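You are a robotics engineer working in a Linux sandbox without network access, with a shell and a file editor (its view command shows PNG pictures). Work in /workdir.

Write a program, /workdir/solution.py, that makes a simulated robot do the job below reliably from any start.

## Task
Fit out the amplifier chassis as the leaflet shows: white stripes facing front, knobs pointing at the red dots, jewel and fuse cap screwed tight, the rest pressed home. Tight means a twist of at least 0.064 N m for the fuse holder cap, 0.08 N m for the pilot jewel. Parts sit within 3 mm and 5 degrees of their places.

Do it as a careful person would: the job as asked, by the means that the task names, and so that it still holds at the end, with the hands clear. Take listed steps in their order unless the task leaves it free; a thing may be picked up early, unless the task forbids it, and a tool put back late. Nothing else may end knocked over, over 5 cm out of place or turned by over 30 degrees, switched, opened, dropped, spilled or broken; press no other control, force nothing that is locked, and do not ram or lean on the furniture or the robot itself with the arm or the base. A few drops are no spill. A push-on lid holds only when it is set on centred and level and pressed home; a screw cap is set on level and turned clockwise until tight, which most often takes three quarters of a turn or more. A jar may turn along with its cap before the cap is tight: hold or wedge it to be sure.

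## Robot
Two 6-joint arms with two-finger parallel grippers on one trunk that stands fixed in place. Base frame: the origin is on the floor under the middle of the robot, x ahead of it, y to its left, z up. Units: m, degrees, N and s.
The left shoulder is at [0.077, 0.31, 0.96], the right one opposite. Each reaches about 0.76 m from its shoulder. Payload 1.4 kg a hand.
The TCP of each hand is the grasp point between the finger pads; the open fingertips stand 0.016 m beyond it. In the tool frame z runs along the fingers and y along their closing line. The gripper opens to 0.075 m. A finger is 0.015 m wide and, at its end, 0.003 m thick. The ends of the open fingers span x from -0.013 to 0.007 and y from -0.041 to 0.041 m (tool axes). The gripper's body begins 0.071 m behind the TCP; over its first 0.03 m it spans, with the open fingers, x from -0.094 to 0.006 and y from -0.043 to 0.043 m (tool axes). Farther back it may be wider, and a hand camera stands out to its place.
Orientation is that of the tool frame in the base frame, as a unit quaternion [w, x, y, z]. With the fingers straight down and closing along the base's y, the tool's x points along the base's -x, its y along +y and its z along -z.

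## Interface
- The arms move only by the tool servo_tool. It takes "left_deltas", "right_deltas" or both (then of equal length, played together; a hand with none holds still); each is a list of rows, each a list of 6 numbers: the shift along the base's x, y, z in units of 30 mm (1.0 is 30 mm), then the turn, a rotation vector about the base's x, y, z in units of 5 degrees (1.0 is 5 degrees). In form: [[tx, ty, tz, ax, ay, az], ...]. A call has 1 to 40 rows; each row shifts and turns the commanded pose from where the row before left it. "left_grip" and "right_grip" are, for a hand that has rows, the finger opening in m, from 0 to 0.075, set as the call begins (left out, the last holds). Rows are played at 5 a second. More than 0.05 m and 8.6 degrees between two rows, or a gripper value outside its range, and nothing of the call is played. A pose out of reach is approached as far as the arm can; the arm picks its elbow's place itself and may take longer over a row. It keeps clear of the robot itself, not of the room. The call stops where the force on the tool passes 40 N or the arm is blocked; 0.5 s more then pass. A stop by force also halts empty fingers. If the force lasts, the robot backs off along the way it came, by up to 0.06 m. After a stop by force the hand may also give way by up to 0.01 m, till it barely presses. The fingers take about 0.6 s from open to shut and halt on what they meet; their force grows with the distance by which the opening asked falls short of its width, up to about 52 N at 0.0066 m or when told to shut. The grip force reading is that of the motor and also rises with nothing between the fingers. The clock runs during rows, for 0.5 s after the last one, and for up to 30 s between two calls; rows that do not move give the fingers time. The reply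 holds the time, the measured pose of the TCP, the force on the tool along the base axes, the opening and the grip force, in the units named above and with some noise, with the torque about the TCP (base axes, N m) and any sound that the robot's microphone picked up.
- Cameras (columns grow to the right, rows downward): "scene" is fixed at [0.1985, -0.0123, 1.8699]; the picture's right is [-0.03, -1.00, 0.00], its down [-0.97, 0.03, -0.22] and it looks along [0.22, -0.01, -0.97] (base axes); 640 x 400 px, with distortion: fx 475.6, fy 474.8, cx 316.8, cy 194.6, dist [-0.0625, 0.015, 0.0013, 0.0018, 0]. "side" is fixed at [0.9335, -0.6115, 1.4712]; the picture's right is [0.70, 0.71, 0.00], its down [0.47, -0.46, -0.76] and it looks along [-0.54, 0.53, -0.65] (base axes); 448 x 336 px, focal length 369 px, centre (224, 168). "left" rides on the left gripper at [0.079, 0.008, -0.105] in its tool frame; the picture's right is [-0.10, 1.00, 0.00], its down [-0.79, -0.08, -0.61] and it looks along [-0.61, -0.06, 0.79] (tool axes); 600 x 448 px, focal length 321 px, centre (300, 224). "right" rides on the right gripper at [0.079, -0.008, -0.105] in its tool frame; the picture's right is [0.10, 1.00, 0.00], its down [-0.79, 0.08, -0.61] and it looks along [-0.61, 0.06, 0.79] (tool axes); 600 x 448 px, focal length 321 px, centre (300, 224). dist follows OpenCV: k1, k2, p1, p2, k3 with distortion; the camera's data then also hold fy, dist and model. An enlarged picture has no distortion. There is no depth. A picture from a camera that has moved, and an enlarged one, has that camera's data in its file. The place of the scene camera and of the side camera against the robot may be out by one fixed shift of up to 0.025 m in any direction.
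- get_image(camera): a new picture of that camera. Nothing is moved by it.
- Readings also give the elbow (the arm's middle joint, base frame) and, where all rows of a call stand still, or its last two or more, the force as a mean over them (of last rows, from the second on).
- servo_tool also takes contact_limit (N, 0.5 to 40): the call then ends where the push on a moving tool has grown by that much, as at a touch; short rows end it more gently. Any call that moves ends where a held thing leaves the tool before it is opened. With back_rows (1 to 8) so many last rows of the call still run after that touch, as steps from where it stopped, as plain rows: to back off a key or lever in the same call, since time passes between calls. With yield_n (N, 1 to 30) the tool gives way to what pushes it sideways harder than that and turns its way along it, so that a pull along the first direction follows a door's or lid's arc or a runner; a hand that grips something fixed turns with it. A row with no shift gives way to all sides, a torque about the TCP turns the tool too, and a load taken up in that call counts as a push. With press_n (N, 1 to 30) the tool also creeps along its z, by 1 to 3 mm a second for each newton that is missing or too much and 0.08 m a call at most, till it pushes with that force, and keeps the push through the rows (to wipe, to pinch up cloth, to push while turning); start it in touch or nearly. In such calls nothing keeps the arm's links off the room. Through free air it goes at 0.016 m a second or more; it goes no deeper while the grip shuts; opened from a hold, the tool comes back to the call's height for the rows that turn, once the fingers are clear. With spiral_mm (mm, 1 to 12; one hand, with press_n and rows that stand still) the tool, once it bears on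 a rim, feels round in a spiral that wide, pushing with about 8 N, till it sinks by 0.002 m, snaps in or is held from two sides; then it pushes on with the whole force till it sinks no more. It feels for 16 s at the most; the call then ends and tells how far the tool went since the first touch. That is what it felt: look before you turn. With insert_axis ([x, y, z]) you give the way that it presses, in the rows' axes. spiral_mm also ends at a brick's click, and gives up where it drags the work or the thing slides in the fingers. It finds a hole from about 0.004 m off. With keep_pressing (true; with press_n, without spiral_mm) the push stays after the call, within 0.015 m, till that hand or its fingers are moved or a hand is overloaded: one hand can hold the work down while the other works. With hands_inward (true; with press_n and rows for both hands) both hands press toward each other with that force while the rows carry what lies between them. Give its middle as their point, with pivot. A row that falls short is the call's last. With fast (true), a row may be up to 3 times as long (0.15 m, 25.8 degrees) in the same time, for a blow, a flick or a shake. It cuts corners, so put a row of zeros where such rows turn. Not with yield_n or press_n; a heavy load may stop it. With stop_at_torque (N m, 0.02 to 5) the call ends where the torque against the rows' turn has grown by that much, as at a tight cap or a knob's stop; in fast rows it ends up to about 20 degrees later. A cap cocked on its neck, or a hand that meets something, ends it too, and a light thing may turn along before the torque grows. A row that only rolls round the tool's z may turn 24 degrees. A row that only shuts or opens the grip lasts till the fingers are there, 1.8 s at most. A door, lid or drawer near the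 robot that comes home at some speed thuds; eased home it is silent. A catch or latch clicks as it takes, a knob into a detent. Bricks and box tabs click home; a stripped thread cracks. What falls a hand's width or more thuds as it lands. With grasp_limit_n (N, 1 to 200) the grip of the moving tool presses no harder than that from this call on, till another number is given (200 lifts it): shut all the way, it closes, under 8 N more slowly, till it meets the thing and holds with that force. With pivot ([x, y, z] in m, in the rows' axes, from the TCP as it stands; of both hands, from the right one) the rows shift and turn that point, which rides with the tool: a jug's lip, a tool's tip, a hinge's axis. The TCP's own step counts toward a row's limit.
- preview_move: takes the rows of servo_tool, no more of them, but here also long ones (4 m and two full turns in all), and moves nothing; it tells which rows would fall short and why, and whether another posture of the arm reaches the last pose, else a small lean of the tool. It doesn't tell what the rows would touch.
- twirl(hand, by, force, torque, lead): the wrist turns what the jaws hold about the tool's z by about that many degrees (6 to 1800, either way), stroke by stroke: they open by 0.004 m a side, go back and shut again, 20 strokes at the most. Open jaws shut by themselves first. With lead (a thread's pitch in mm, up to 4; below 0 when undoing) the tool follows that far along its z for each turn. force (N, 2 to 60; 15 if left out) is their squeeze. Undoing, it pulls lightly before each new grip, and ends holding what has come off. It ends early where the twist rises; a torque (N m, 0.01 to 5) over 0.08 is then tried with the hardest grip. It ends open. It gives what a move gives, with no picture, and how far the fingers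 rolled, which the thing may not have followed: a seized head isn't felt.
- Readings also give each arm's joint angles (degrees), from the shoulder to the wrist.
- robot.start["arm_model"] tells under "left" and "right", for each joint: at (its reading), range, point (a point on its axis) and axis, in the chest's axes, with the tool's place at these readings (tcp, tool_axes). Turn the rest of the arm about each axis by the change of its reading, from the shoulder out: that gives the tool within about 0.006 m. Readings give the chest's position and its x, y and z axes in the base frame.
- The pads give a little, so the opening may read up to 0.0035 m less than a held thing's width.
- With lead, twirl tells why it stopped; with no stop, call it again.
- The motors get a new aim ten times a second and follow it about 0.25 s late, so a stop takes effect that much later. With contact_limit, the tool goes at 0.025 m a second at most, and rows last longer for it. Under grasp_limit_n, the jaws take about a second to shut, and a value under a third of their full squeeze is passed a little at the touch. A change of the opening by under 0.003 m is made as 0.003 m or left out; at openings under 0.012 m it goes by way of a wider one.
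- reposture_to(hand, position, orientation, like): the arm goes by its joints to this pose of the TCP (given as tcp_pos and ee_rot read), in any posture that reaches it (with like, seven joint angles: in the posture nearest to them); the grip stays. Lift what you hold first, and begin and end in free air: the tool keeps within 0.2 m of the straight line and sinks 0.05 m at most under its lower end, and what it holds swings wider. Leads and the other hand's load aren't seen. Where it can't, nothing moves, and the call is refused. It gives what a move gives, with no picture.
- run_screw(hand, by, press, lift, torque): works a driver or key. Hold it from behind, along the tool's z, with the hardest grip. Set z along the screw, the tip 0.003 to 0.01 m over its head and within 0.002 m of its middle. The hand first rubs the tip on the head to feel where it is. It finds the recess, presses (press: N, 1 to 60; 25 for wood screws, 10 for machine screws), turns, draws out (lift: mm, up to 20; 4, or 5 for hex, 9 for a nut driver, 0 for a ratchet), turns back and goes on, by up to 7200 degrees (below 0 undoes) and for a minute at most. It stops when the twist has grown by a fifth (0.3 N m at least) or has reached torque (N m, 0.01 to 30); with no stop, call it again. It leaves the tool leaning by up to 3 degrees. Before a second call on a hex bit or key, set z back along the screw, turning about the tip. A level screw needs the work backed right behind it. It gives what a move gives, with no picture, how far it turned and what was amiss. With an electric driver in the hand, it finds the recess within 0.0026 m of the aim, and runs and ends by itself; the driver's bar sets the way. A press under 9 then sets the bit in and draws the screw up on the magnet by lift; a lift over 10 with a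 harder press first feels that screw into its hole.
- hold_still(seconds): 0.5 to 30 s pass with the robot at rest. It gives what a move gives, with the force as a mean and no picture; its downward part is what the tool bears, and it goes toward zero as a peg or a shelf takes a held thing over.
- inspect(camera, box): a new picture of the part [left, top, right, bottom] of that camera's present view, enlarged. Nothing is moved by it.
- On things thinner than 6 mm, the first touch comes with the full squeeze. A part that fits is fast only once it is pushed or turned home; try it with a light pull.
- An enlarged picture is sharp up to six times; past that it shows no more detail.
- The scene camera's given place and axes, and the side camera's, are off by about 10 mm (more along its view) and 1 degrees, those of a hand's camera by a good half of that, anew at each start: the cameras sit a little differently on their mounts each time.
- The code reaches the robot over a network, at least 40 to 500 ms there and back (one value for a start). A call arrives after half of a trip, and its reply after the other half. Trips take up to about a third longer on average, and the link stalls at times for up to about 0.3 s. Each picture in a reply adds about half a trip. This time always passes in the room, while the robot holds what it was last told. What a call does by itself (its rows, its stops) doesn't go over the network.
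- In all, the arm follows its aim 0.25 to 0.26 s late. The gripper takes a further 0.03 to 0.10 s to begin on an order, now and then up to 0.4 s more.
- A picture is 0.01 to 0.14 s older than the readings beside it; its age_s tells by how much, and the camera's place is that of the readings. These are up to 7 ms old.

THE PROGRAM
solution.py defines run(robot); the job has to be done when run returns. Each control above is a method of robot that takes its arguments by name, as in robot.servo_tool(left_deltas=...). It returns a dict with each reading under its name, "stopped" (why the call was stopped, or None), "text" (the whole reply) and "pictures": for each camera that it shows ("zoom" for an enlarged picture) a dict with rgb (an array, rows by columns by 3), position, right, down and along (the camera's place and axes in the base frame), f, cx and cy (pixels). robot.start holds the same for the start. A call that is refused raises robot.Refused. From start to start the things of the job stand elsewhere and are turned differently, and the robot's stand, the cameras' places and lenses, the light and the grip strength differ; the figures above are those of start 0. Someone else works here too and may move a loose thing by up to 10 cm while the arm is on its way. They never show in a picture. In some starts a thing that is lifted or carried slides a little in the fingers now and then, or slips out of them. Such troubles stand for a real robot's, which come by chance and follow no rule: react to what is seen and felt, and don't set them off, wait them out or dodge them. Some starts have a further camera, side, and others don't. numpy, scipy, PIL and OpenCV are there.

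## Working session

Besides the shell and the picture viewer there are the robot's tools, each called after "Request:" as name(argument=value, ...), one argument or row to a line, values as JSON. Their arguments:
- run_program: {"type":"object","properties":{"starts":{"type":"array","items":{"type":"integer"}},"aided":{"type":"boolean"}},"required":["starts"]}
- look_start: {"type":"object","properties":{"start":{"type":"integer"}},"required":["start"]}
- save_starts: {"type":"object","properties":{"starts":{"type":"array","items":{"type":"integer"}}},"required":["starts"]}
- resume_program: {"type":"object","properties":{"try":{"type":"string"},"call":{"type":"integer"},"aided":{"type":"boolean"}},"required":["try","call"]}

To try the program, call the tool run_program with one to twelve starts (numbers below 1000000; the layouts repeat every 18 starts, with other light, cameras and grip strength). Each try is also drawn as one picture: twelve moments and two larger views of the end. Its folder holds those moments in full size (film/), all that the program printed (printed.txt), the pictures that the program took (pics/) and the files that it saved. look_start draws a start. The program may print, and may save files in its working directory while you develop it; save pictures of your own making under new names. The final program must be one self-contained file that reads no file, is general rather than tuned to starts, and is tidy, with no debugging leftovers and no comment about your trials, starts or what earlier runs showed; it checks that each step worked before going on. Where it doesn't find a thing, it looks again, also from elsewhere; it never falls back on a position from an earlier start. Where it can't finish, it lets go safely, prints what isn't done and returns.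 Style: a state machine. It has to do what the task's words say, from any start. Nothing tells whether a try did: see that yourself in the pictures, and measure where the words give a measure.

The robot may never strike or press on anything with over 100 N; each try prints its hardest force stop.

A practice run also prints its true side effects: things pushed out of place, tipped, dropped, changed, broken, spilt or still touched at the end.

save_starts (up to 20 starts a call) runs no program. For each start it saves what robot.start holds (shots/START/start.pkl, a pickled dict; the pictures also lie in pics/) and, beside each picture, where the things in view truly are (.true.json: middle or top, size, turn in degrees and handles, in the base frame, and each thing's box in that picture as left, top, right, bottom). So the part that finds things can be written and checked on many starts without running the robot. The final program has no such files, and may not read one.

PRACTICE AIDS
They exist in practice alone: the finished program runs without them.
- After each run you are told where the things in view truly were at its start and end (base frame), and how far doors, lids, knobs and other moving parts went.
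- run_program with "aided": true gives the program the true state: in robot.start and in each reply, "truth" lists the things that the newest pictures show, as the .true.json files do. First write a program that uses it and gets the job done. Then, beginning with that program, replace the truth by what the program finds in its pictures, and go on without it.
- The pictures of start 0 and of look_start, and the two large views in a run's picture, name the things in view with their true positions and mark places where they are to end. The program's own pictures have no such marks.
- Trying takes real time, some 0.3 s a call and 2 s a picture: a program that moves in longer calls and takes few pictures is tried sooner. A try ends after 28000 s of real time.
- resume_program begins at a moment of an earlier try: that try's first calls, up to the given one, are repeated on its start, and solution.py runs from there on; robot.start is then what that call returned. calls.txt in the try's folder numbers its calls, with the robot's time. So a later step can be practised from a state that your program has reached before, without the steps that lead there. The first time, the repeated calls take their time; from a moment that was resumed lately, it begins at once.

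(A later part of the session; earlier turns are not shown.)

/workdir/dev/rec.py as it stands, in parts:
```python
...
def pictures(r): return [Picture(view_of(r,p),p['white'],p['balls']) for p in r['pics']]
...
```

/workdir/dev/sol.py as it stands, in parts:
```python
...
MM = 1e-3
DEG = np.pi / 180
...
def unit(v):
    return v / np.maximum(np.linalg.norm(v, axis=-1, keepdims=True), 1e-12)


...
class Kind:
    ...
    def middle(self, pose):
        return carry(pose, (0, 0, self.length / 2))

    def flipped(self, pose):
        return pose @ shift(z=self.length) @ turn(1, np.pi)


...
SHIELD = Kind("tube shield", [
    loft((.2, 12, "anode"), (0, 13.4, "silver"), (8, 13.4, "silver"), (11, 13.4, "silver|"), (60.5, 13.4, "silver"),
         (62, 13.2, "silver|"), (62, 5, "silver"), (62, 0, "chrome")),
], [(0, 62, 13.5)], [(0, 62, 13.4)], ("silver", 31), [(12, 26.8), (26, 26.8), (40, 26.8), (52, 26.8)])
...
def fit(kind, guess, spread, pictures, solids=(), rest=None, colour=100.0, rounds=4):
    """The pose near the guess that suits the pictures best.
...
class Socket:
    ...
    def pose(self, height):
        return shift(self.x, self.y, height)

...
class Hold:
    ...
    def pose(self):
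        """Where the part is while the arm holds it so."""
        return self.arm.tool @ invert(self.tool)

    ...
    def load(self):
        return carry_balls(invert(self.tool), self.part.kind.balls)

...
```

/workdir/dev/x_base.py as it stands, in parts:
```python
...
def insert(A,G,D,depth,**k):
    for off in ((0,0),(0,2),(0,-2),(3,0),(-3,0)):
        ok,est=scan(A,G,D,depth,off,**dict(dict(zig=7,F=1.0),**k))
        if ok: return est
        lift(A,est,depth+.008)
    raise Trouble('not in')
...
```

View /workdir/dev/v/a.png

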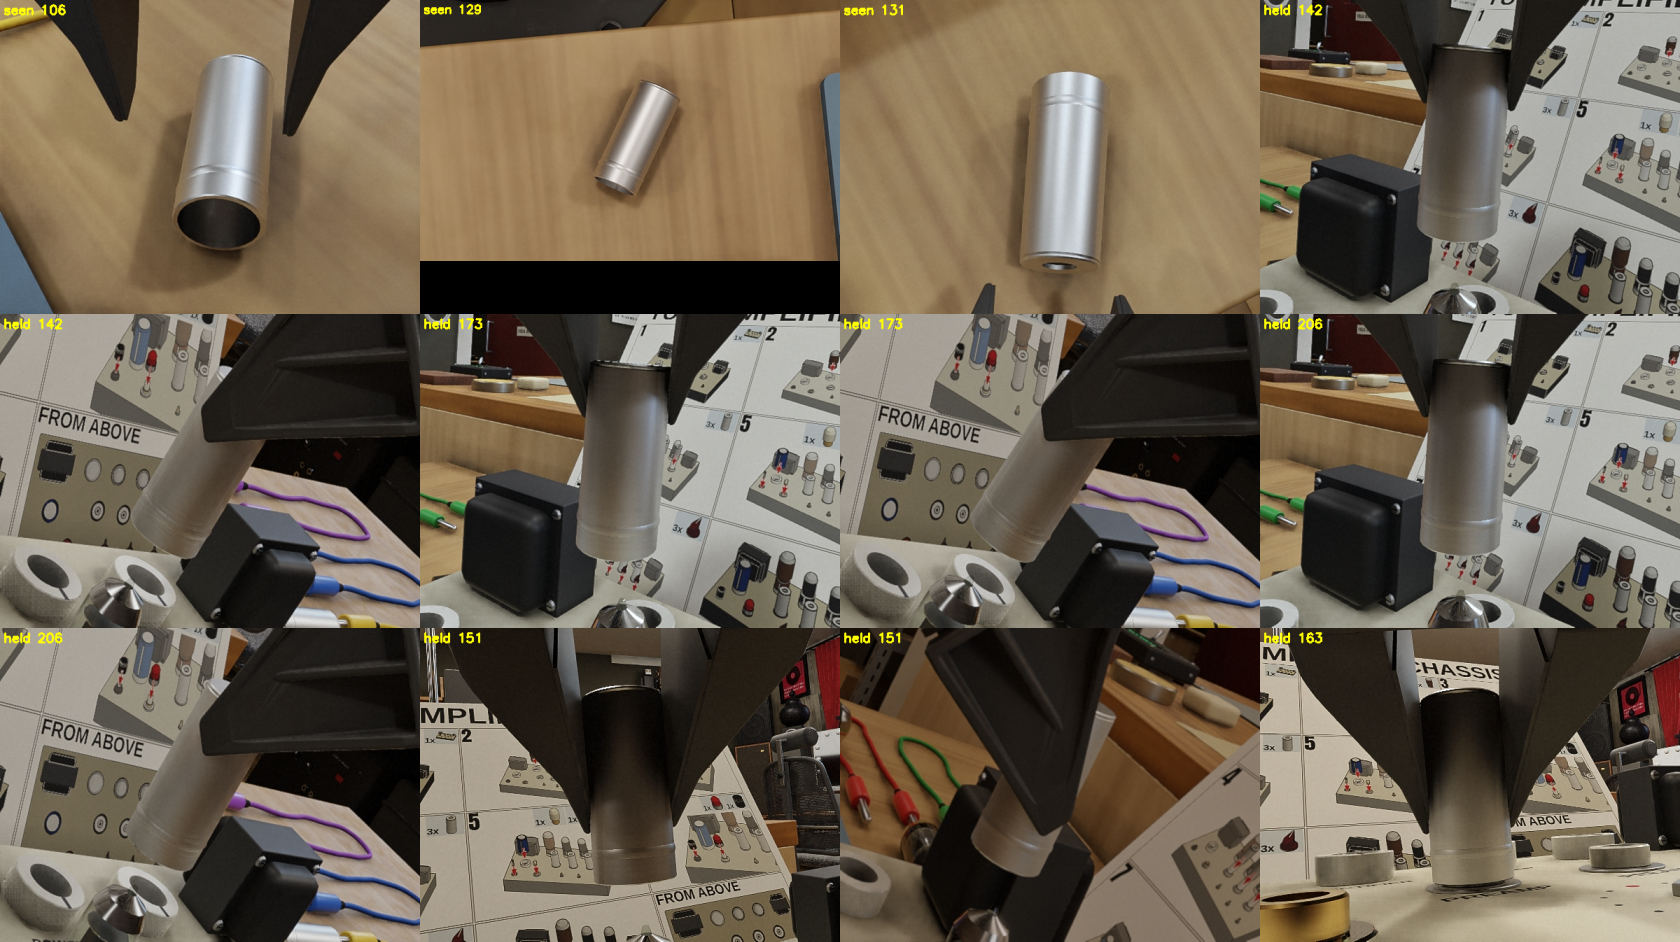

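```bash
cd /workdir; cat dev/sol.py; python3 - <<'E'
import sys; sys.path.insert(0,'dev')
from rec import *
for run in ('026_start20','025_start19'):
  for r in load(run):
    if r['name']=='refit' and r['kind']=='tube shield':
        P=pictures(r); pose=r['match']['pose']; out=[]
        for p in P:
            a=fit(SHIELD,pose,np.diag([1.5*MM]*3+[1.5*DEG]*3),[p]); b=fit(SHIELD,SHIELD.flipped(pose),np.diag([1.5*MM]*3+[1.5*DEG]*3),[p])
            out.append(f"{a.score*1000:.0f}/{b.score*1000:.0f} (e {a.edges:.2f}/{b.edges:.2f} c {a.colours:.2f}/{b.colours:.2f}) cos {unit(p.view.eye-SHIELD.middle(pose))@pose[:3,2]:.2f}")
        print(run,r['n'],out)
E
```

```text
"""Fit out the amplifier chassis in the order of the leaflet.

All poses are 4 x 4 matrices in the frame of the chassis: origin in the middle of its top plate,
x to the back, y to the left, z up. The lettering on the plate ties every camera, and through the
hand cameras both arms, to that frame. Lengths are in metres and angles in radians.
"""
import base64
import zlib
from contextlib import suppress
from dataclasses import dataclass, field

import cv2
import numpy as np
from scipy.optimize import least_squares

MM = 1e-3
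DEG = np.pi / 180
UP = np.array([0.0, 0.0, 1.0])
SIDES = {"left": 1, "right": -1}


class Trouble(Exception):
    """A step did not work out; the state machine looks again and goes on from what it sees."""


class Stopped(Trouble):
    """The robot cut a move short."""


def trace(*args):  #DEV
    pass  #DEV


def record(*args, **more):  #DEV
    pass  #DEV


# ---------------------------------------------------------------------------------------------
# Rigid motions
# ---------------------------------------------------------------------------------------------

def unit(v):
    return v / np.maximum(np.linalg.norm(v, axis=-1, keepdims=True), 1e-12)


def wrap(angle):
    return (angle + np.pi) % (2 * np.pi) - np.pi


def length(v):
    return np.linalg.norm(v, axis=-1)


def rotation(vector):
    vector = np.asarray(vector, float)
    angle = length(vector)[..., None, None]
    skew = np.cross(np.eye(3), unit(vector)[..., None, :])
    return np.eye(3) + np.sin(angle) * skew + (1 - np.cos(angle)) * skew @ skew


def rotation_vector(matrix):
    skew = np.array([matrix[2, 1] - matrix[1, 2], matrix[0, 2] - matrix[2, 0], matrix[1, 0] - matrix[0, 1]]) / 2
    sine = np.linalg.norm(skew)
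    return skew * np.arctan2(sine, (np.trace(matrix[:3, :3]) - 1) / 2) / max(sine, 1e-12)


def frame(axes=np.eye(3), origin=(0, 0, 0)):
    """Pose(s) from axes (as columns) and origin."""
    axes, origin = np.asarray(axes, float), np.asarray(origin, float)
    pose = np.zeros(np.broadcast_shapes(axes.shape[:-2], origin.shape[:-1]) + (4, 4))
    pose[..., :3, :3], pose[..., :3, 3], pose[..., 3, 3] = axes, origin, 1
    return pose


def turn(axis, angle):
    """Pose(s) of a turn about the axis with that index."""
    angle = np.asarray(angle, float)
    pose = np.tile(np.eye(4), angle.shape + (1, 1))
    i, j = (axis + 1) % 3, (axis + 2) % 3
    pose[..., i, i] = pose[..., j, j] = np.cos(angle)
    pose[..., j, i], pose[..., i, j] = np.sin(angle), -np.sin(angle)
    return pose


def shift(x=0.0, y=0.0, z=0.0):
    return frame(origin=np.stack(np.broadcast_arrays(x, y, z), -1))


def nudge(six):
    """Pose from a shift and a rotation vector."""
    return frame(rotation(six[3:]), six[:3])


def invert(pose):
    axes = np.swapaxes(pose[..., :3, :3], -1, -2)
    return frame(axes, -(axes @ pose[..., :3, 3:])[..., 0])


def carry(pose, points):
    """Points given in the frame of the pose(s), in the outer frame."""
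    points = np.asarray(points, float)
    moved = points @ np.swapaxes(pose[..., :3, :3], -1, -2)
    return moved + (pose[..., :3, 3] if points.ndim == 1 else pose[..., None, :3, 3])


def gap(start, end):
    """Shift and rotation vector, both in the outer axes, that lead from one pose to another."""
    return np.r_[end[:3, 3] - start[:3, 3], rotation_vector(end[:3, :3] @ start[:3, :3].T)]


def advance(pose, six):
    """The pose after a shift and a turn about its own origin, both in the outer axes."""
    return frame(rotation(six[..., 3:]) @ pose[..., :3, :3], pose[..., :3, 3] + six[..., :3])


def heading(pose):
    return np.arctan2(pose[..., 1, 0], pose[..., 0, 0])


# ---------------------------------------------------------------------------------------------
# Kinematics of one arm, from the point where its first axis is level with the shoulder
# ---------------------------------------------------------------------------------------------

SHOULDER, UPPER_ARM, WRIST, PALM, TCP_OFFSET = 0.02, 0.264, 0.074, 0.1663, 0.044
FOREARM, FOREARM_CRANK = np.hypot(0.245, 0.06), np.arctan2(0.06, 0.245)
# Joints: swivel, shoulder, elbow (0 = stretched), wrist pitch, wrist yaw, roll.
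JOINT_LOW = np.array([-110, -40, 0, -88, -88, -118]) * DEG
JOINT_HIGH = np.array([110, 118, 161, 88, 88, 118]) * DEG
STIFFNESS = np.array([80, 80, 80, 10, 10, 10])
MOST_GIVE = np.array([10, 11, 10, 11, 11, 11]) * DEG


def link_frames(q):
    """Frames of the six links and of the tool for joint angles q."""
    swivel = turn(2, q[..., 0])
    upper = swivel @ shift(x=SHOULDER) @ turn(1, q[..., 1])
    fore = upper @ shift(z=UPPER_ARM) @ turn(1, q[..., 2])
    pitch = fore @ shift(z=FOREARM) @ turn(1, q[..., 3] + FOREARM_CRANK)
    yaw = pitch @ shift(z=WRIST) @ turn(0, -q[..., 4])
    roll = yaw @ turn(2, q[..., 5])
    return swivel, upper, fore, pitch, yaw, roll, roll @ shift(TCP_OFFSET, 0, PALM)


def forward(q):
    return link_frames(q)[-1]


def inverse(tool):
    """Joint angles (elbow up) for tool poses; the elbow angle is below 0 where they are too far."""
    x, z = tool[..., :3, 0], tool[..., :3, 2]
    centre = tool[..., :3, 3] - PALM * z - TCP_OFFSET * x
    swivel = np.arctan2(centre[..., 1], centre[..., 0])
    out = np.stack([np.cos(swivel), np.sin(swivel), 0 * swivel], -1)
    dip = np.arctan2(-z[..., 2], (z * out).sum(-1))
    yaw = np.arcsin(np.clip(out[..., 0] * z[..., 1] - out[..., 1] * z[..., 0], -1, 1))
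    reach = np.hypot(centre[..., 0], centre[..., 1]) - WRIST * np.cos(dip) - SHOULDER
    height = centre[..., 2] + WRIST * np.sin(dip)
    cosine = (reach ** 2 + height ** 2 - UPPER_ARM ** 2 - FOREARM ** 2) / (2 * UPPER_ARM * FOREARM)
    elbow = np.where(cosine > 1, 1 - cosine, np.arccos(np.clip(cosine, -1, 1)))
    shoulder = np.arctan2(reach, height) - np.arctan2(FOREARM * np.sin(elbow), UPPER_ARM + FOREARM * np.cos(elbow))
    pitch = wrap(dip + np.pi / 2 - shoulder - elbow - FOREARM_CRANK)
    level = -out * np.sin(dip)[..., None] - UP * np.cos(dip)[..., None]
    roll = np.arctan2((np.cross(level, x) * z).sum(-1), (level * x).sum(-1))
    return np.stack([swivel, shoulder, elbow, pitch, yaw, roll], -1)


def jacobian(q):
    """The tool's shift and turn (rows) for a turn of each joint (columns)."""
    *links, tool = link_frames(q)
    axes = [links[0][..., :3, 2], *[link[..., :3, 1] for link in links[1:4]], -links[4][..., :3, 0], links[5][..., :3, 2]]
    return np.stack([np.concatenate([np.cross(axis, (tool - link)[..., :3, 3]), axis], -1)
                     for axis, link in zip(axes, links)], -1)


def joint_room(q):
    """The least angle between the joints and their limits; a nearly stretched elbow counts as one."""
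    room = np.minimum(q - JOINT_LOW, JOINT_HIGH - q)
    room[..., 2] = np.minimum((q[..., 2] - 8 * DEG) / 2, room[..., 2])
    room[..., 4] -= 8 * DEG
    return room.min(-1)


def gravity_torques(q):
    """Rough torque of the links' weight on each joint, in N m."""
    links = link_frames(q)
    weights = [(1, 13.0, (0, 0, 0.13)), (2, 10.0, (0, 0, 0.125)), (3, 4.4, (0, 0, 0.037)),
               (4, 4.0, (0, 0, 0.02)), (5, 6.4, (0.004, 0, 0.07))]
    axes = [links[0][..., :3, 2], *[link[..., :3, 1] for link in links[1:4]], -links[4][..., :3, 0], links[5][..., :3, 2]]
    torques = np.zeros(q.shape)
    for link, weight, centre in weights:
        at = carry(links[link], centre)
        for joint in range(1, link + 1):
            lever = at - links[joint][..., :3, 3]
            torques[..., joint] += weight * (lever[..., 0] * axes[joint][..., 1] - lever[..., 1] * axes[joint][..., 0])
    return torques


class ArmModel:
    """How the true arm differs from its readings, fitted to sightings of the chassis.

    The 30 numbers: the arm's base, the joints' zeros, the camera's mount, the joints' give under
    the arm's weight and their play under it.
    """
    MEAN = np.r_[np.zeros(18), np.array([0, .07, 0, .3, .25, 0, 0, 0, 0, .04, .07, .14]) * DEG]
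    SPREAD = np.r_[.04, .04, .03, np.array([1.2, 1.2, 2.5, 1.2, 1, 1, 1.5, 2, 2]) * DEG, .003, .003, .005,
                   np.array([.5, .5, .5, .001, .03, .05, .15, .2, .001, .001, .001, .001, .03, .04, .05]) * DEG]
    BACKLASH = np.array([.095, 0, 0, 0, .03, .02]) * DEG

    def __init__(self, base, mount):
        self.nominal_base, self.nominal_mount = base, mount
        self.values = self.MEAN.copy()
        self.sightings = []

    @property
    def base(self):
        return self.nominal_base @ nudge(self.values[:6])

    @property
    def mount(self):
        return self.nominal_mount @ nudge(self.values[12:18])

    def joint_error(self, torques):
        return self.values[6:12] + self.values[18:24] * torques + self.values[24:] * np.tanh(torques / .05)

    def tool(self, q, lag=0.0):
        """True tool pose at the motor angles q, the links lagging by `lag` within their backlash."""
        return self.base @ forward(q - lag + self.joint_error(gravity_torques(q)))

    def motor_angles(self, tool, exact=True):
        q = inverse(invert(self.base) @ tool)
        rough = q - self.values[6:12]
        return q - self.joint_error(gravity_torques(rough)) if exact else rough

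    def reframe(self, motion):
        """Takes the model over into another frame."""
        self.nominal_base = motion @ self.nominal_base
        self.sightings = [(q, torques, seen @ invert(motion), weight) for q, torques, seen, weight in self.sightings]

    def learn(self, q, lag, camera, covariance):
        """Takes in a true pose of the hand camera, with its covariance in the camera's own axes."""
        noise = np.diag(np.r_[[.3 * MM] * 3, [.05 * DEG] * 3] ** 2)
        weight = np.linalg.cholesky(np.linalg.inv(covariance + noise)).T
        self.sightings.append((q - lag, gravity_torques(q), invert(camera), weight))
        angles, torques, seen, weights = map(np.array, zip(*self.sightings[:16], *self.sightings[16:][-50:]))

        def misfit(scaled):
            self.values = self.MEAN + scaled * self.SPREAD
            off = seen @ self.base @ forward(angles + self.joint_error(torques)) @ self.mount
            six = np.c_[off[:, :3, 3], (off[:, [2, 0, 1], [1, 2, 0]] - off[:, [1, 2, 0], [2, 0, 1]]) / 2]
            errors = (weights @ six[..., None]).ravel()
            return np.r_[errors / (1 + (errors / 3) ** 2) ** .25, scaled]

        misfit(least_squares(misfit, (self.values - self.MEAN) / self.SPREAD, max_nfev=12, ftol=1e-3).x)


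# ---------------------------------------------------------------------------------------------
# Pictures, and where they were taken from
# ---------------------------------------------------------------------------------------------

@dataclass
class View:
    """A pinhole picture. The pose's axes are the picture's right, its down and its line of sight."""
    rgb: np.ndarray
    focal: float
    centre: np.ndarray
    pose: np.ndarray

    @classmethod
    def of(cls, picture):
        axes = np.array([picture["right"], picture["down"], picture["along"]], float).T
        left, _, right = np.linalg.svd(axes)
        return cls(picture["rgb"], picture["f"], np.array([picture["cx"], picture["cy"]]) - .5,
                   frame(left @ right, picture["position"]))

    def at(self, pose):
        return View(self.rgb, self.focal, self.centre, pose)

    @property
    def size(self):
        return np.array(self.rgb.shape[1::-1])

    @property
    def eye(self):
        return self.pose[:3, 3]

    @property
    def matrix(self):
        """The 3 x 4 projection matrix."""
        lens = np.array([[self.focal, 0, self.centre[0]], [0, self.focal, self.centre[1]], [0, 0, 1]])
        return lens @ invert(self.pose)[:3]

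    def depth(self, points):
        return (np.asarray(points) - self.eye) @ self.pose[:3, 2]

    def project(self, points):
        local = (np.asarray(points) - self.eye) @ self.pose[:3, :3]
        return local[..., :2] / np.maximum(local[..., 2:], 1e-3) * self.focal + self.centre

    def shows(self, pixels, border=0):
        return ((pixels >= border) & (pixels <= self.size - 1 - border)).all(-1)

    def on_level(self, pixels, height):
        """Where the rays through these pixels meet the level plane at that height."""
        flat = (np.asarray(pixels, float) - self.centre) / self.focal
        rays = flat @ self.pose[:3, :2].T + self.pose[:3, 2]
        return self.eye + rays * (height - self.eye[2]) / rays[..., 2:]

    def paint(self, mask, points, value):
        """Sets the mask where it shows the convex hull of the points."""
        hull = cv2.convexHull(np.clip(self.project(points), -2e4, 2e4).round().astype(np.int32))
        cv2.fillConvexPoly(mask, hull, value)

    def homography(self, other):
        """Maps this view's pixels to those of another one that is taken from the same place."""
        return other.matrix[:, :3] @ np.linalg.inv(self.matrix[:, :3])


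def top_view(eye, height, low, high, resolution):
    """An empty view from `eye` that maps a level rectangle to scale, x up and y to the left."""
    pose = frame([[0, -1, 0], [-1, 0, 0], [0, 0, -1]], eye)
    size = np.ceil((np.array(high) - low)[::-1] * resolution).astype(int)
    centre = (np.array(high) - eye[:2])[::-1] * resolution
    return View(np.zeros((size[1], size[0], 3), np.uint8), resolution * (eye[2] - height), centre, pose)


def stitch(target, tiles):
    """Fills a view from others that are taken from the same place; what none shows stays black."""
    for tile in tiles:
        mapping, size = target.homography(tile), tuple(target.size)
        picture = cv2.warpPerspective(tile.rgb, mapping, size, flags=cv2.WARP_INVERSE_MAP | cv2.INTER_CUBIC,
                                      borderMode=cv2.BORDER_REPLICATE)
        shown = cv2.warpPerspective(np.ones(tile.rgb.shape[:2], np.uint8), mapping, size,
                                    flags=cv2.WARP_INVERSE_MAP | cv2.INTER_NEAREST) > 0
        target.rgb[shown] = np.maximum(picture[shown], 1)
    return target


# The lettering and the dial dots on the top plate: one bit a pixel, 4 pixels a millimetre.
LETTERING = """
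eNrt3cFuI7cdx3GyLMIeAjPHHIxh36AL9KIC6kxufYUe+wgGelGbgTSGD3vcFyiS18ihaCnosLfmCZpS8GEvBcLFHpaHqdg/Z2Q7ljgjb6IZS9nfp8Ym
Xe6svxrPkBx7vWEMAAAAAAAAAAAAAAAAAAAAAAAAAAAAAAAAAAAAAAAAAAAAAAAAAAAAAAAAAAAAAAAAAAAAAAAAAAAAAAAAAAAAAAAAAAAAAAAAAAAA
AAAAAAAAAAAAfu5UiD9eCXOpg/nC7w5f/DH++Gsa/mz0tE38oUoMUKkI1UzavAg2hMQwD6xzeBBFqOg9La5DyHRY3YS6CLtRVgVTqhi1DqHaa3aShptm
tz88UDOdHR5rvqbmVWw2u1H0Rs3T5peavWavgi3vzrMZq3kj4ynSTbOnn3gcJXxxE5vLnDGn7G7zf+LwVLppwZjXdozmXDjPlPHSas3EyrCp2Glmfs78
VLlySs1yr5nVeTM8TQ4P08ydY4rNhMmytpnvNs9KNqOoWYwS+81lOzxNDg/TzKhZsxfUfLFtdrvNM1b2N5d51/BwzRljfc2eTS8v3FVX84xNs4urMZs5
Xc8PzTZxPcfm7PLqKi+q1PVctsOzfLTm4j3NG22zoubg89/s3YPbZpoFnTL79yC95uxy5mjYq3Gag7lv3s51O/PzP9vmSYxKzM/XvmmOw+PNz9Vu895C
R80XTdQytQ5Sc945PFTz3fWswg3dg4m1OzZPJnbKeNjs7zfoJeWKmnMaHme/kavqbt7Yril6bxPkWam6m+NLoub08DDNsorz80QYvV1T1E7UN6ymZv+7
GEUnc6+5Gf7m93HY5yM1m9hc/qC52pkYKKpWvmia9V4zY7SmyK7hgfYbltbuylPz9tqQZjdqzr2i7U8TVe03z1l931yN1ByCfHfXHKpEc/HSS68N3WRO
< truncated lines 348-2034 >
... self.scene.register(self.lettering):
            raise Trouble("the scene camera does not find the chassis")
        base = self.scene.robot_base()
        for arm in self.arms:
            arm.model = ArmModel(base @ arm.origin, arm.model.nominal_mount)
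            self.calibrate_arm(arm)
            base[:3, 3] += (arm.model.base - arm.model.nominal_base)[:3, 3]
        self.calibrated = True
        return self.survey

    def survey(self):
        """Sees from above where the loose parts are now."""
        for arm in sorted(self.arms, key=lambda arm: not arm.route(arm.rest, self.obstacles(arm))):
            self.park(arm)
        view = self.scene.map(TRAY, (-.3, -.62), (.16, .62), 1000)
        drift = self.lettering.drift(view)
        if drift is not None:
            self.scene.pose, view = invert(drift) @ self.scene.pose, view.at(invert(drift) @ view.pose)
            for known in (self.bench, *(arm.model for arm in self.arms)):
                known.reframe(invert(drift))
        picture = self.picture(self.scene, view)
        self.bench.find_trays(picture)
        self.bench.update(picture)
        self.bench.find_clutter(picture)
        return self.inspect if self.socket.part else self.choose

    def choose(self):
        """Plans how to bring a part to the socket."""
        kind = self.socket.kind
        for part in self.bench.loose(kind):
            if part.pose is not None and not part.pictures:
                self.study(part, self.scene)
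        parts = [part for part in self.bench.loose(kind) if part.pose is not None]
        if not parts:
            return self.look_around
        self.unseen = None
        for part in parts:
            if self.socket.holds(part.pose):
                self.socket.take(part, part.pose)
                return self.inspect
        self.plan = plan_carry(self.arms, self.grasps[kind], parts, self.socket, self.bench)
        return self.pick if self.plan else self.drag

    def look_around(self):
        """Seeks a lost part with a hand's camera, first in the places that the scene camera does not see."""
        if self.unseen is None or not len(self.unseen):
            first, self.unseen, self.bench.ghosts = self.unseen is None, self.bench.places(), []
            view = self.scene.outline()
            blind = hidden(self.unseen, view.eye, self.bench.solids()) | ~view.shows(self.scene.raw_pixels(self.unseen), 8)
            self.unseen = self.unseen[blind] if first and blind.any() else self.unseen
        near = length(self.unseen[:, None] - self.unseen) < .09
        near = near[np.argmax(near.sum(1))]
        points, self.unseen = self.unseen[near], self.unseen[~near]
        for arm in self.arms:
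            self.park(arm)
        arm = self.vantage(self.arms, points, UP, (.25, .42))
        picture = self.picture(arm.camera, arm.camera.take(arm.camera.whole.centre, 1.05))
        view = picture.view
        self.unseen = self.unseen[~view.shows(view.project(self.unseen), 40) | (length(self.unseen - view.eye) > .45)
                                  | hidden(self.unseen, view.eye, self.bench.solids(), picture.balls)]
        for part in self.bench.loose(self.socket.kind):
            match = self.bench.search(part, picture)
            record("search", part.kind, None, match, [picture])  #DEV
            if match:
                part.moved(match.pose)
                self.study(part, arm.camera)
        return self.choose

    def drag(self):
        """Pulls a part that the fingers can't get round out into the open, if a closer look shows no other way."""
        kind = self.socket.kind
        part = next(part for part in self.bench.loose(kind) if part.pose is not None)
        if len(part.pictures) < 2:
            self.study(part, self.vantage(self.arms, kind.middle(part.pose)[None] + UP * 1.2 * kind.radius, UP).camera)
            return self.choose
        plan = plan_drag(self.arms, self.grasps[kind], part, self.bench)
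        part.moved(part.pose)
        if not plan:
            raise Trouble("no way to get at the part")
        arm, tool, pull = plan
        self.reach(arm, tool, 0)
        try:
            slack = arm.approach(tool, tool[:3, 2], (.036, .023, .011, 0))
            arm.settle(tool)
            arm.glide(shift(*pull) @ tool, .03, slack)
        finally:
            part.moved(None)
            arm.glide(arm.tool @ shift(z=-STANDOFF))
        return self.survey

    def pick(self):
        """Takes the part up, if a look from the hand shows it to be where the plan has it."""
        hold, _, direct = self.plan
        arm, part, planned = hold.arm, hold.part, hold.part.pose
        opening = hold.opening(planned, self.bench.solids(part))
        self.reach(arm, planned @ hold.tool, opening)
        pose = self.study(part, arm.camera)
        if pose is None:
            return self.survey
        change = gap(planned @ hold.tool, part.pose @ hold.tool)
        if length(change[:3]) > 5 * MM or length(change[3:]) > 7 * DEG:
            return self.choose
        self.hold, self.taken_from = hold, part.pose
        part.moved(part.pose)
        hold.close_in(pose)
        part.moved(None)
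        part.failures = []
        if not hold.lift(LIFT):
            part.moved(self.taken_from)
            raise Trouble("the part stayed behind")
        return self.seat if direct else self.put_down

    def put_down(self):
        """Sets the part down, to take it anew."""
        hold, target = self.hold, self.plan[1]
        hold.arm.move(hold.angles(shift(z=LIFT) @ target), self.obstacles(hold.arm), hold.load)
        hold.part.moved(target)
        hold.arm.approach(target @ hold.tool, -UP, (.02, .011, .004, 0, -.002))
        self.release()
        return self.survey

    def seat(self):
        """Puts the part into its socket, under the eye of the other hand."""
        hold, socket, seat = self.hold, self.socket, self.plan[1]
        arm, hover = hold.arm, shift(z=socket.rim - socket.free + HOVER)
        arm.move(hold.angles(hover @ seat), self.obstacles(arm), hold.load)
        side = unit(arm.tool[:3, 1] * (1, 1, 0))
        side *= np.sign(side @ (self.other(arm).model.base - seat)[:3, 3])
        points = carry(hold.pose, [(0, 0, z) for z in np.linspace(0, socket.kind.length, 6)])
        observer = self.vantage([self.other(arm)], points, unit(side + .45 * UP), (.22, .42))
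        self.take_bearings(observer)
        self.study_held(observer)
        for offset in MM * np.array([(0, 0), (0, 2), (0, -2), (3, 0), (-3, 0)]):
            seat = plan_release(hold, socket, self.bench.solids())
            if seat is None:
                raise Trouble("the part can't go in as it is held")
            arm.move(hold.angles(hover @ seat), self.obstacles(arm), hold.load)
            hold.feel(shift(z=socket.rim - socket.free) @ seat, offset)
            trace("  felt", (hold.pose[:3, 3] - seat[:3, 3] * (1, 1, 0)).round(4) / MM)  #DEV
            if hold.pose[2, 3] < max(socket.rim - 2.5 * MM, (socket.rim + socket.free) / 2):
                hold.sink(seat)
            self.study_held(observer)
            if socket.holds(hold.pose) or not hold.lift(socket.rim + HOVER - hold.pose[2, 3]):
                break
        if not socket.holds(hold.pose):
            raise Trouble("the part does not go in")
        socket.take(hold.part, hold.pose)
        aligned = socket.kind is not KNOB or abs(heading(hold.pose)) < 8 * DEG
        if socket.kind in (*STRIPES, *THREADED, FUSE) or hold.slant > 60 * DEG or not aligned:
            self.release()
        return self.inspect if socket.kind in STRIPES else self.screw if socket.kind in THREADED else self.fasten

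    def inspect(self):
        """Looks from the front how the part sits in its socket."""
        socket, part, kind = self.socket, self.socket.part, self.socket.kind
        points = carry(socket.pose(socket.home), [(-kind.radius - MM, 0, z) for z in np.linspace(.012, min(kind.length, .035), 3)])
        arm = self.vantage(self.arms, points, unit(np.array([-1, 0, 2 if kind is KNOB else .7])))
        self.take_bearings(arm)
        picture, solids = self.close_up(arm.camera, kind, part.pose), self.bench.solids(part)
        spread = np.diag([.4 * MM, .4 * MM, 2 * MM, DEG, DEG, 8 * DEG if kind is KNOB else 0])
        match = fit(kind, part.pose, spread, [picture], solids)
        record("seated", kind, part.pose, match, [picture], solids=solids)  #DEV
        if len(part.failures) > (3 if sharp(match) else 0):
            socket.part, socket.fast, part.failures = None, False, []
            part.moved(None)
            return self.survey
        angle = heading(match.pose) if kind is KNOB else 0
        if kind in STRIPES:
            stripe = stripe_turn(kind, match.pose, picture, solids)
            self.stripe_seen = stripe is not None
            angle = wrap(heading(match.pose) + stripe) if self.stripe_seen else 140 * DEG
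        trace(f"  angle {angle / DEG:.1f}")  #DEV
        part.pose = socket.pose((match.pose[2, 3] + socket.home) / 2) @ turn(2, angle)
        socket.fast &= match.pose[2, 3] < socket.home + (1.5 if kind in THREADED else 2.2) * MM
        if socket.fast and abs(angle) < TOLERANCE:
            return self.tick_off
        return self.screw if kind in THREADED else self.fasten

    def fasten(self):
        """Turns the part to face the right way and, once it does, presses it home."""
        socket, part = self.socket, self.socket.part
        keyed = socket.kind in STRIPES or socket.kind is KNOB
        angle = -heading(part.pose) if keyed else 0
        socket.play = np.clip(socket.play + angle * np.sign(socket.turned), 0, 10 * DEG)
        stroke = angle if self.hold else self.grip_in_socket(angle + np.sign(angle) * socket.play)
        socket.turned = stroke * socket.fast
        if abs(stroke) > .5 * DEG:
            self.hold.twist(part.pose, stroke)
            part.pose = part.pose @ turn(2, stroke - np.sign(stroke) * socket.play)
        if socket.kind is FUSE:
            self.hold.press([12])
            socket.fast = True
        elif not socket.fast and abs(angle - stroke) < 5 * DEG and (self.stripe_seen or socket.kind not in STRIPES):
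            socket.fast = self.hold.press() or self.hold.stays_put()
            if not socket.fast:
                part.failures.append(self.hold.arm.tool)
        self.release()
        return self.tick_off if socket.fast and not keyed and socket.kind is not FUSE else self.inspect

    def screw(self):
        """Turns the part clockwise, stroke by stroke, down its whole thread and on till it stands the twist."""
        socket, pose = self.socket, self.socket.part.pose
        stroke = self.grip_in_socket(-THREAD, SCREW_GRIP)
        hold, at, tries = self.hold, 0, 0
        while not socket.fast and tries < 4:
            if at or socket.turned >= THREAD:
                hold.arm.grip(hold.opening(pose, self.bench.solids(hold.part)))
                hold.swing(pose, at, 0)
                hold.arm.grip(0, SCREW_GRIP)
            if not hold.gripping:
                raise Trouble("the fingers missed the part")
            if socket.turned < THREAD:
                at = max(stroke, socket.turned - THREAD - DEG)
                hold.swing(pose, 0, at, 2)
                socket.turned -= at
            else:
                socket.fast, tries = hold.resists(pose, stroke), tries + 1
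                at = stroke / 2 + wrap(heading(hold.pose) - heading(pose) - stroke / 2)
            trace(f"    screwed {socket.turned / DEG:.0f} M", hold.arm.reply[hold.arm.side + "_wrist_torque"], (hold.pose[:3, 3] - pose[:3, 3]).round(4) / MM)  #DEV
        self.release()
        return self.inspect

    def tick_off(self):
        self.socket.done, self.bench.ghosts = True, []
        return self.survey

    def recover(self):
        """Gets the hands clear after a step has gone wrong; a part that is still held is put down."""
        hold = self.hold
        if not self.calibrated:
            return self.calibrate
        if hold and hold.part.pose is None and hold.gripping:
            socket, foot = self.socket, hold.pose[:3, 3]
            over = np.hypot(*foot[:2] - (socket.x, socket.y)) < .02
            if hold.lift(max(.025, over * (socket.rim + HOVER - foot[2]))) or not over:
                self.park(self.other(hold.arm))
                target = plan_release(hold, None, self.bench.solids())
                self.plan = hold, self.taken_from if target is None else target, False
                return self.put_down
        if hold:
            self.release()
        for arm in self.arms:
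            if not arm.route(arm.rest, self.obstacles(arm)):
                arm.glide(shift(z=.03) @ arm.tool)
        return self.survey

    def finish(self):
        """Leaves the hands empty and clear, and tells what is not done."""
        state = self.recover
        for _ in range(6):
            try:
                state = state()
                if state not in (self.recover, self.put_down):
                    for arm in self.arms:
                        self.park(arm)
                    break
            except (Trouble, self.robot.Refused):
                state = self.recover
        if self.hold:
            with suppress(Trouble, self.robot.Refused):
                self.hold.arm.play([np.r_[-.01 * UP, 0, 0, 0]] * 40, contact_limit=8)
            with suppress(Trouble, self.robot.Refused):
                self.release()
        undone = [socket.kind.name for socket in self.bench.sockets if not socket.done]
        print("Not done: " + ", ".join(undone) if undone else "The chassis is fitted out.")


def run(robot):
    Job(robot).run()
026_start20 102 ['227/178 (e 0.27/0.18 c 0.75/0.70) cos -0.49']
026_start20 103 ['210/169 (e 0.26/0.17 c 0.69/0.67) cos -0.26']
026_start20 104 ['219/169 (e 0.30/0.19 c 0.65/0.61) cos -0.29']
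026_start20 106 ['219/168 (e 0.30/0.20 c 0.64/0.61) cos -0.29', '172/123 (e 0.20/0.12 c 0.69/0.56) cos -0.67']
026_start20 129 ['226/170 (e 0.35/0.20 c 0.63/0.64) cos -0.16']
026_start20 131 ['221/166 (e 0.35/0.20 c 0.61/0.61) cos -0.14', '166/159 (e 0.23/0.22 c 0.59/0.53) cos 0.35']
026_start20 160 ['193/176 (e 0.30/0.25 c 0.55/0.60) cos -0.12']
026_start20 162 ['195/175 (e 0.30/0.25 c 0.57/0.59) cos -0.12', '156/158 (e 0.21/0.23 c 0.57/0.49) cos 0.32']
026_start20 191 ['203/176 (e 0.31/0.25 c 0.59/0.59) cos -0.12']
026_start20 193 ['199/187 (e 0.29/0.26 c 0.62/0.65) cos -0.04', '173/163 (e 0.27/0.23 c 0.55/0.53) cos 0.40']
025_start19 108 ['257/215 (e 0.29/0.20 c 0.90/0.88) cos -0.28']
025_start19 109 ['204/210 (e 0.28/0.29 c 0.66/0.72) cos -0.03']
025_start19 110 ['181/172 (e 0.23/0.21 c 0.58/0.61) cos -0.31']
025_start19 112 ['255/217 (e 0.28/0.20 c 0.89/0.89) cos -0.27', '190/134 (e 0.41/0.29 c 0.35/0.37) cos -0.92']
025_start19 137 ['216/164 (e 0.32/0.20 c 0.61/0.60) cos -0.23']
025_start19 139 ['218/164 (e 0.32/0.20 c 0.63/0.60) cos -0.23', '151/152 (e 0.20/0.23 c 0.64/0.59) cos 0.11']
```

```bash
cd /workdir; cat src/60_plan.py
```

```text
# ---------------------------------------------------------------------------------------------
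# Choosing how to take a part. Costs are rough risks: about 1 for a tight spot, 2 for a put-down.
# ---------------------------------------------------------------------------------------------

PUT_DOWN = 2.0


def spun(pose, step):
    """The pose, turned about its own z in steps all the way round."""
    return pose[..., None, :, :] @ turn(2, np.arange(0, 360, step) * DEG)


def rate(arm, tools, widths, solids, rise=0.0):
    """The cost of bringing the tool to each pose, with its fingers round these widths, and of then raising it."""
    shape, widths = tools.shape[:-2], np.broadcast_to(widths, tools.shape[:-2]).ravel()
    tools = tools.reshape(-1, 4, 4)
    able, room = np.flatnonzero(tools[:, 2, 2] < -.15), np.full(len(tools), np.pi)
    for before, after in [(shift(z=rise), np.eye(4)), (np.eye(4), shift(z=-STANDOFF)), (np.eye(4), np.eye(4))]:
        q = arm.model.motor_angles(before @ tools[able] @ after, exact=False)
        room[able] = np.minimum(room[able], joint_room(q))
        able, q = able[room[able] > 3 * DEG], q[room[able] > 3 * DEG]
    body = clearance(np.concatenate([carry_balls(tools[able], BODY), arm_balls(arm.model.base, q)[:, -2:]], 1), solids)
    able, body = able[body > 3 * MM], body[body > 3 * MM]
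    narrow, wide = (clearance(carry_balls(tools[able], finger_balls(widths[able] + margin)), solids, 6 * MM)
                    for margin in (3 * MM, 10 * MM))
    costs = np.full(len(tools), np.inf)
    costs[able] = np.where(narrow > -.5 * MM, (4 * DEG / room[able]) ** 2 + np.exp(1 - body / (4 * MM))
                           + 1.2 * np.exp(-np.abs(narrow) / (1.5 * MM)) + np.clip(.2 - wide / (6 * MM), 0, .8), np.inf)
    return costs.reshape(shape)


@dataclass
class Grasps:
    """Ways to hold a part: poses of the tool in the part's frame, the widths between the fingers and their costs."""
    tools: np.ndarray
    widths: np.ndarray
    costs: np.ndarray

    @classmethod
    def of(cls, kind):
        rows = []
        for depth, cost in [(15 * MM, 0), (10 * MM, .1), (6 * MM, .4), (3 * MM, 1.2)]:
            for roll in turn(2, [0, np.pi]):
                reach = roll @ shift(z=depth - FINGERTIP)
                for slant in np.r_[0:70:7, 70:131:10] * DEG:
                    for height, width in kind.holds:
                        tool = shift(z=height) @ turn(1, np.pi - slant) @ reach
                        rows += [(spin @ tool, width, cost) for spin in spun(np.eye(4), 180 if kind is KNOB else 360)]
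                if kind in (PREAMP, SHIELD):
                    by_its_ends = frame([[0, 0, 1], [1, 0, 0], [0, 1, 0]], (0, 0, kind.length / 2))
                    rows.append((by_its_ends @ reach, kind.length, cost + .4))
        tools, widths, costs = map(np.array, zip(*rows))
        fits = clearance(carry_balls(tools, finger_balls(widths + MM)), kind.bulk) > -.2 * MM
        fits &= clearance(carry_balls(tools, BODY), kind.bulk) > 4 * MM
        return cls(tools[fits], widths[fits], costs[fits])

    def rate(self, arm, poses, solids, rise=0.0):
        """The cost of each grasp (columns) on a part at each pose (rows)."""
        tools = poses[:, None] @ self.tools
        return rate(arm, tools, self.widths, solids, rise) + self.costs + 4 * tools[..., 2, 1] ** 2

    def failure_costs(self, poses, failures):
        """What it costs that a grasp is much like the tool poses that have failed."""
        offs = [invert(failed) @ poses[:, None] @ self.tools for failed in failures]
        return sum(2 * np.exp(-(length(off[..., :3, 3]) / .015) ** 2 - 10 * (2 - np.abs(off[..., 1, 1]) - off[..., 2, 2]))
                   for off in offs)

    def slant_costs(self, scale):
        """What it costs that the fingers don't point along the part, as they should to push it."""
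        slants = np.arccos(np.clip(-self.tools[:, 2, 2], -1, 1))
        return np.where(slants < 83 * DEG, (slants / scale) ** 2, np.inf)


def put_downs(kind, solids):
    """Poses in front of the chassis in which a part can be put down, and which of them are alike."""
    spots = shift(*np.array([(x, y, TABLE) for x in (-.21, -.175) for y in np.arange(-.15, .16, .05)]).T)
    poses, groups = np.zeros((0, 4, 4)), np.zeros(0, int)
    if kind is not KNOB:
        poses = (spun(spots, 30) @ turn(1, 90 * DEG) @ shift(z=-kind.length / 2)).reshape(-1, 4, 4)
        poses, groups = lowered(kind, poses, []), np.arange(len(poses))
    if kind in (KNOB, CAP, JEWEL, SHIELD):
        standing = spun(spots, 20).reshape(-1, 4, 4)
        alike = np.arange(len(standing)) // (1 if kind is KNOB else 18)
        poses, groups = np.concatenate([poses, standing]), np.r_[groups, len(groups) + alike]
    free = clearance(carry_balls(poses, kind.balls), [solid for solid in solids if solid is not TABLE_TOP]) > .015
    return poses[free], groups[free]


def rate_seats(arm, grasps, socket, solids):
    """The poses in which a part can go into the socket, and their cost with each grasp."""
    seats = spun(socket.pose(socket.free), 10)
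    costs = grasps.rate(arm, seats, solids, socket.rim - socket.free + .02) + grasps.slant_costs(75 * DEG)
    return seats, costs + np.abs(heading(seats))[:, None] * (1.5 if socket.kind is KNOB else 0)


def rate_picks(arm, grasps, part, bench):
    """The turns of a resting part about its axis that make no difference, and the cost of each grasp at them."""
    spins = np.eye(4)[None]
    if part.kind is not KNOB:
        spins = spun(turn(2, np.arctan2(-part.pose[2, 1], -part.pose[2, 0])), 10)
    poses = part.pose @ spins
    return spins, grasps.rate(arm, poses, bench.solids(part), LIFT) + grasps.failure_costs(poses, part.failures)


def plan_carry(arms, grasps, parts, socket, bench):
    """How to take one of the parts, the pose to carry it to, and whether that is in the socket.

    Where no one grasp is good at both ends, the pose is a put-down from which the rest is easier.
    """
    solids = bench.solids()
    picks = [[rate_picks(arm, grasps, part, bench) for arm in arms] for part in parts]
    starts = np.array([[costs for _, costs in row] for row in picks])
    seats = [rate_seats(arm, grasps, socket, solids) for arm in arms]
    targets, table = seats[0][0], np.array([costs for _, costs in seats])
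    goals = len(targets)
    if (starts.min(2) + table.min(1)).min() > PUT_DOWN + 1:
        stations, groups = put_downs(socket.kind, solids)
        costs = np.array([grasps.rate(arm, stations, solids, LIFT) for arm in arms])
        targets, direct = np.concatenate([targets, stations]), table
        for _ in range(2):
            onward = np.full(groups.max(initial=0) + 1, np.inf)
            np.minimum.at(onward, groups, (costs + table.min(1)[:, None]).min((0, 2)))
            table = np.concatenate([direct, costs + onward[groups, None] + PUT_DOWN], 1)
    totals = starts + table.min(1)[:, None]
    if not np.isfinite(totals.min()):
        return None
    which, side, spin, grasp = np.unravel_index(np.argmin(totals), totals.shape)
    target, spin = np.argmin(table[side, :, grasp]), picks[which][side][0][spin]
    trace("plan", socket.kind.name, (socket.kind.middle(parts[which].pose) / MM).round(), arms[side].side, "slant", round(np.degrees(np.arccos(-grasps.tools[grasp, 2, 2]))), "tool", (grasps.tools[grasp, :3, 3] / MM).round(), f"roll {(parts[which].pose @ spin @ grasps.tools[grasp])[2, 1]:.2f} start {starts[which, side, :, grasp].min():.2f} total {totals.min():.2f}", "direct" if target < goals else f"via {(socket.kind.middle(targets[target]) / MM).round()} {targets[target, :3, 2].round(1)}")  #DEV
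    hold = Hold(arms[side], parts[which], spin @ grasps.tools[grasp], grasps.widths[grasp])
    return hold, targets[target] @ invert(spin), target < goals


def plan_release(hold, socket, solids):
    """The best pose in the socket for a part as it is held, if any; without a socket, the best put-down."""
    spin = np.eye(4) if hold.part.kind is KNOB else turn(2, np.arctan2(hold.tool[1, 2], hold.tool[0, 2]))
    grasp = Grasps((invert(spin) @ hold.tool)[None], np.array([hold.width]), np.zeros(1))
    if socket:
        poses, costs = rate_seats(hold.arm, grasp, socket, solids)
        costs += 3 * np.abs(heading(poses @ invert(hold.pose @ spin)))[:, None]
    else:
        poses = put_downs(hold.part.kind, solids)[0]
        costs = grasp.rate(hold.arm, poses, solids, LIFT)
    return poses[np.argmin(costs)] @ invert(spin) if np.isfinite(costs).any() else None


def plan_stroke(arms, grasps, part, angle, bench):
    """How to hold a part in its socket to press it and turn it by an angle, and how much of that one stroke does."""
    step, options = 5, []
    poses, solids = spun(part.pose, step), bench.solids(part)
    for arm in arms:
        costs = grasps.rate(arm, poses, solids) + grasps.slant_costs(50 * DEG)
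        worst = costs + grasps.failure_costs(poses, part.failures)
        if part.kind is KNOB:
            worst[1:] = np.inf
        for count in range(1 + min(int(np.ceil(abs(angle) / DEG / step)), 36)):
            worst = np.maximum(worst, np.roll(costs, -int(np.sign(angle)) * count, 0))
            spin, grasp = np.unravel_index(np.argmin(worst), worst.shape)
            done = min(count * step * DEG, abs(angle))
            if np.isfinite(worst.min()) and (done or not angle):
                hold = Hold(arm, part, turn(2, spin * step * DEG) @ grasps.tools[grasp], grasps.widths[grasp])
                strokes = min(abs(angle), 2 * np.pi) / done if done else 0
                options.append((worst.min() + 1.2 * strokes, hold, np.sign(angle) * done))
    if not options:
        raise Trouble("no way to take hold of it in its socket")
    return min(options, key=lambda option: option[0])[1:]


def plan_drag(arms, grasps, part, bench):
    """An arm, the pose of its shut fingers behind a lying part, and the shift that takes that to a better place."""
    kind, solids, options = part.kind, bench.solids(part), []
    leans = (spun(np.eye(4), 15)[:, None] @ turn(1, np.pi - np.arange(0, 50, 8) * DEG)).reshape(-1, 4, 4)
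    for axis in unit(part.pose[:3, 2] * (1, 1, 0)) * np.array([[1], [-1]]):
        tips = np.array([kind.middle(part.pose) - axis * (kind.length / 2 + behind) + np.cross(UP, axis) * aside + UP * above
                         for behind in np.arange(8, 27, 6) * MM for aside in np.array([-.6, -.3, 0, .3, .6]) * kind.radius
                         for above in np.array([-.2, .25]) * kind.radius])
        tools = (shift(*tips.T)[:, None] @ leans @ shift(z=-FINGERTIP)).reshape(-1, 4, 4)
        starts = np.array([rate(arm, tools, 0, bench.solids()) for arm in arms])
        tools, starts = tools[np.isfinite(starts).any(0)], starts[:, np.isfinite(starts).any(0)]
        for way in carry(turn(2, np.array([0, -6, 6]) * DEG), axis) if len(tools) else ():
            costs = starts + 3 * length(way - axis)
            for distance in np.arange(.025, .13, .025):
                pose, pull = shift(*way * distance) @ part.pose, way * (distance + .008)
                if clearance(carry_balls(pose, kind.balls * (1, 1, 1, .6)), solids) < 0 or kind.middle(pose)[0] < -.22:
                    break
                costs = np.maximum(costs, [rate(arm, shift(*pull) @ tools, 0, solids) for arm in arms])
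                side, best = np.unravel_index(np.argmin(costs), costs.shape)
                if np.isfinite(costs.min()):
                    afterwards = min(grasps.rate(arm, spun(pose, 10), solids, LIFT).min() for arm in arms)
                    afterwards = min(afterwards, 10 + 30 * kind.middle(pose)[0])
                    options.append((costs.min() + afterwards + 3 * distance, arms[side], tools[best], pull))
    trace("drag", *[f"{option[0]:.1f}@{(option[3] / MM).round()}" for option in options])  #DEV
    return min(options, key=lambda option: option[0])[1:] if options else None
```

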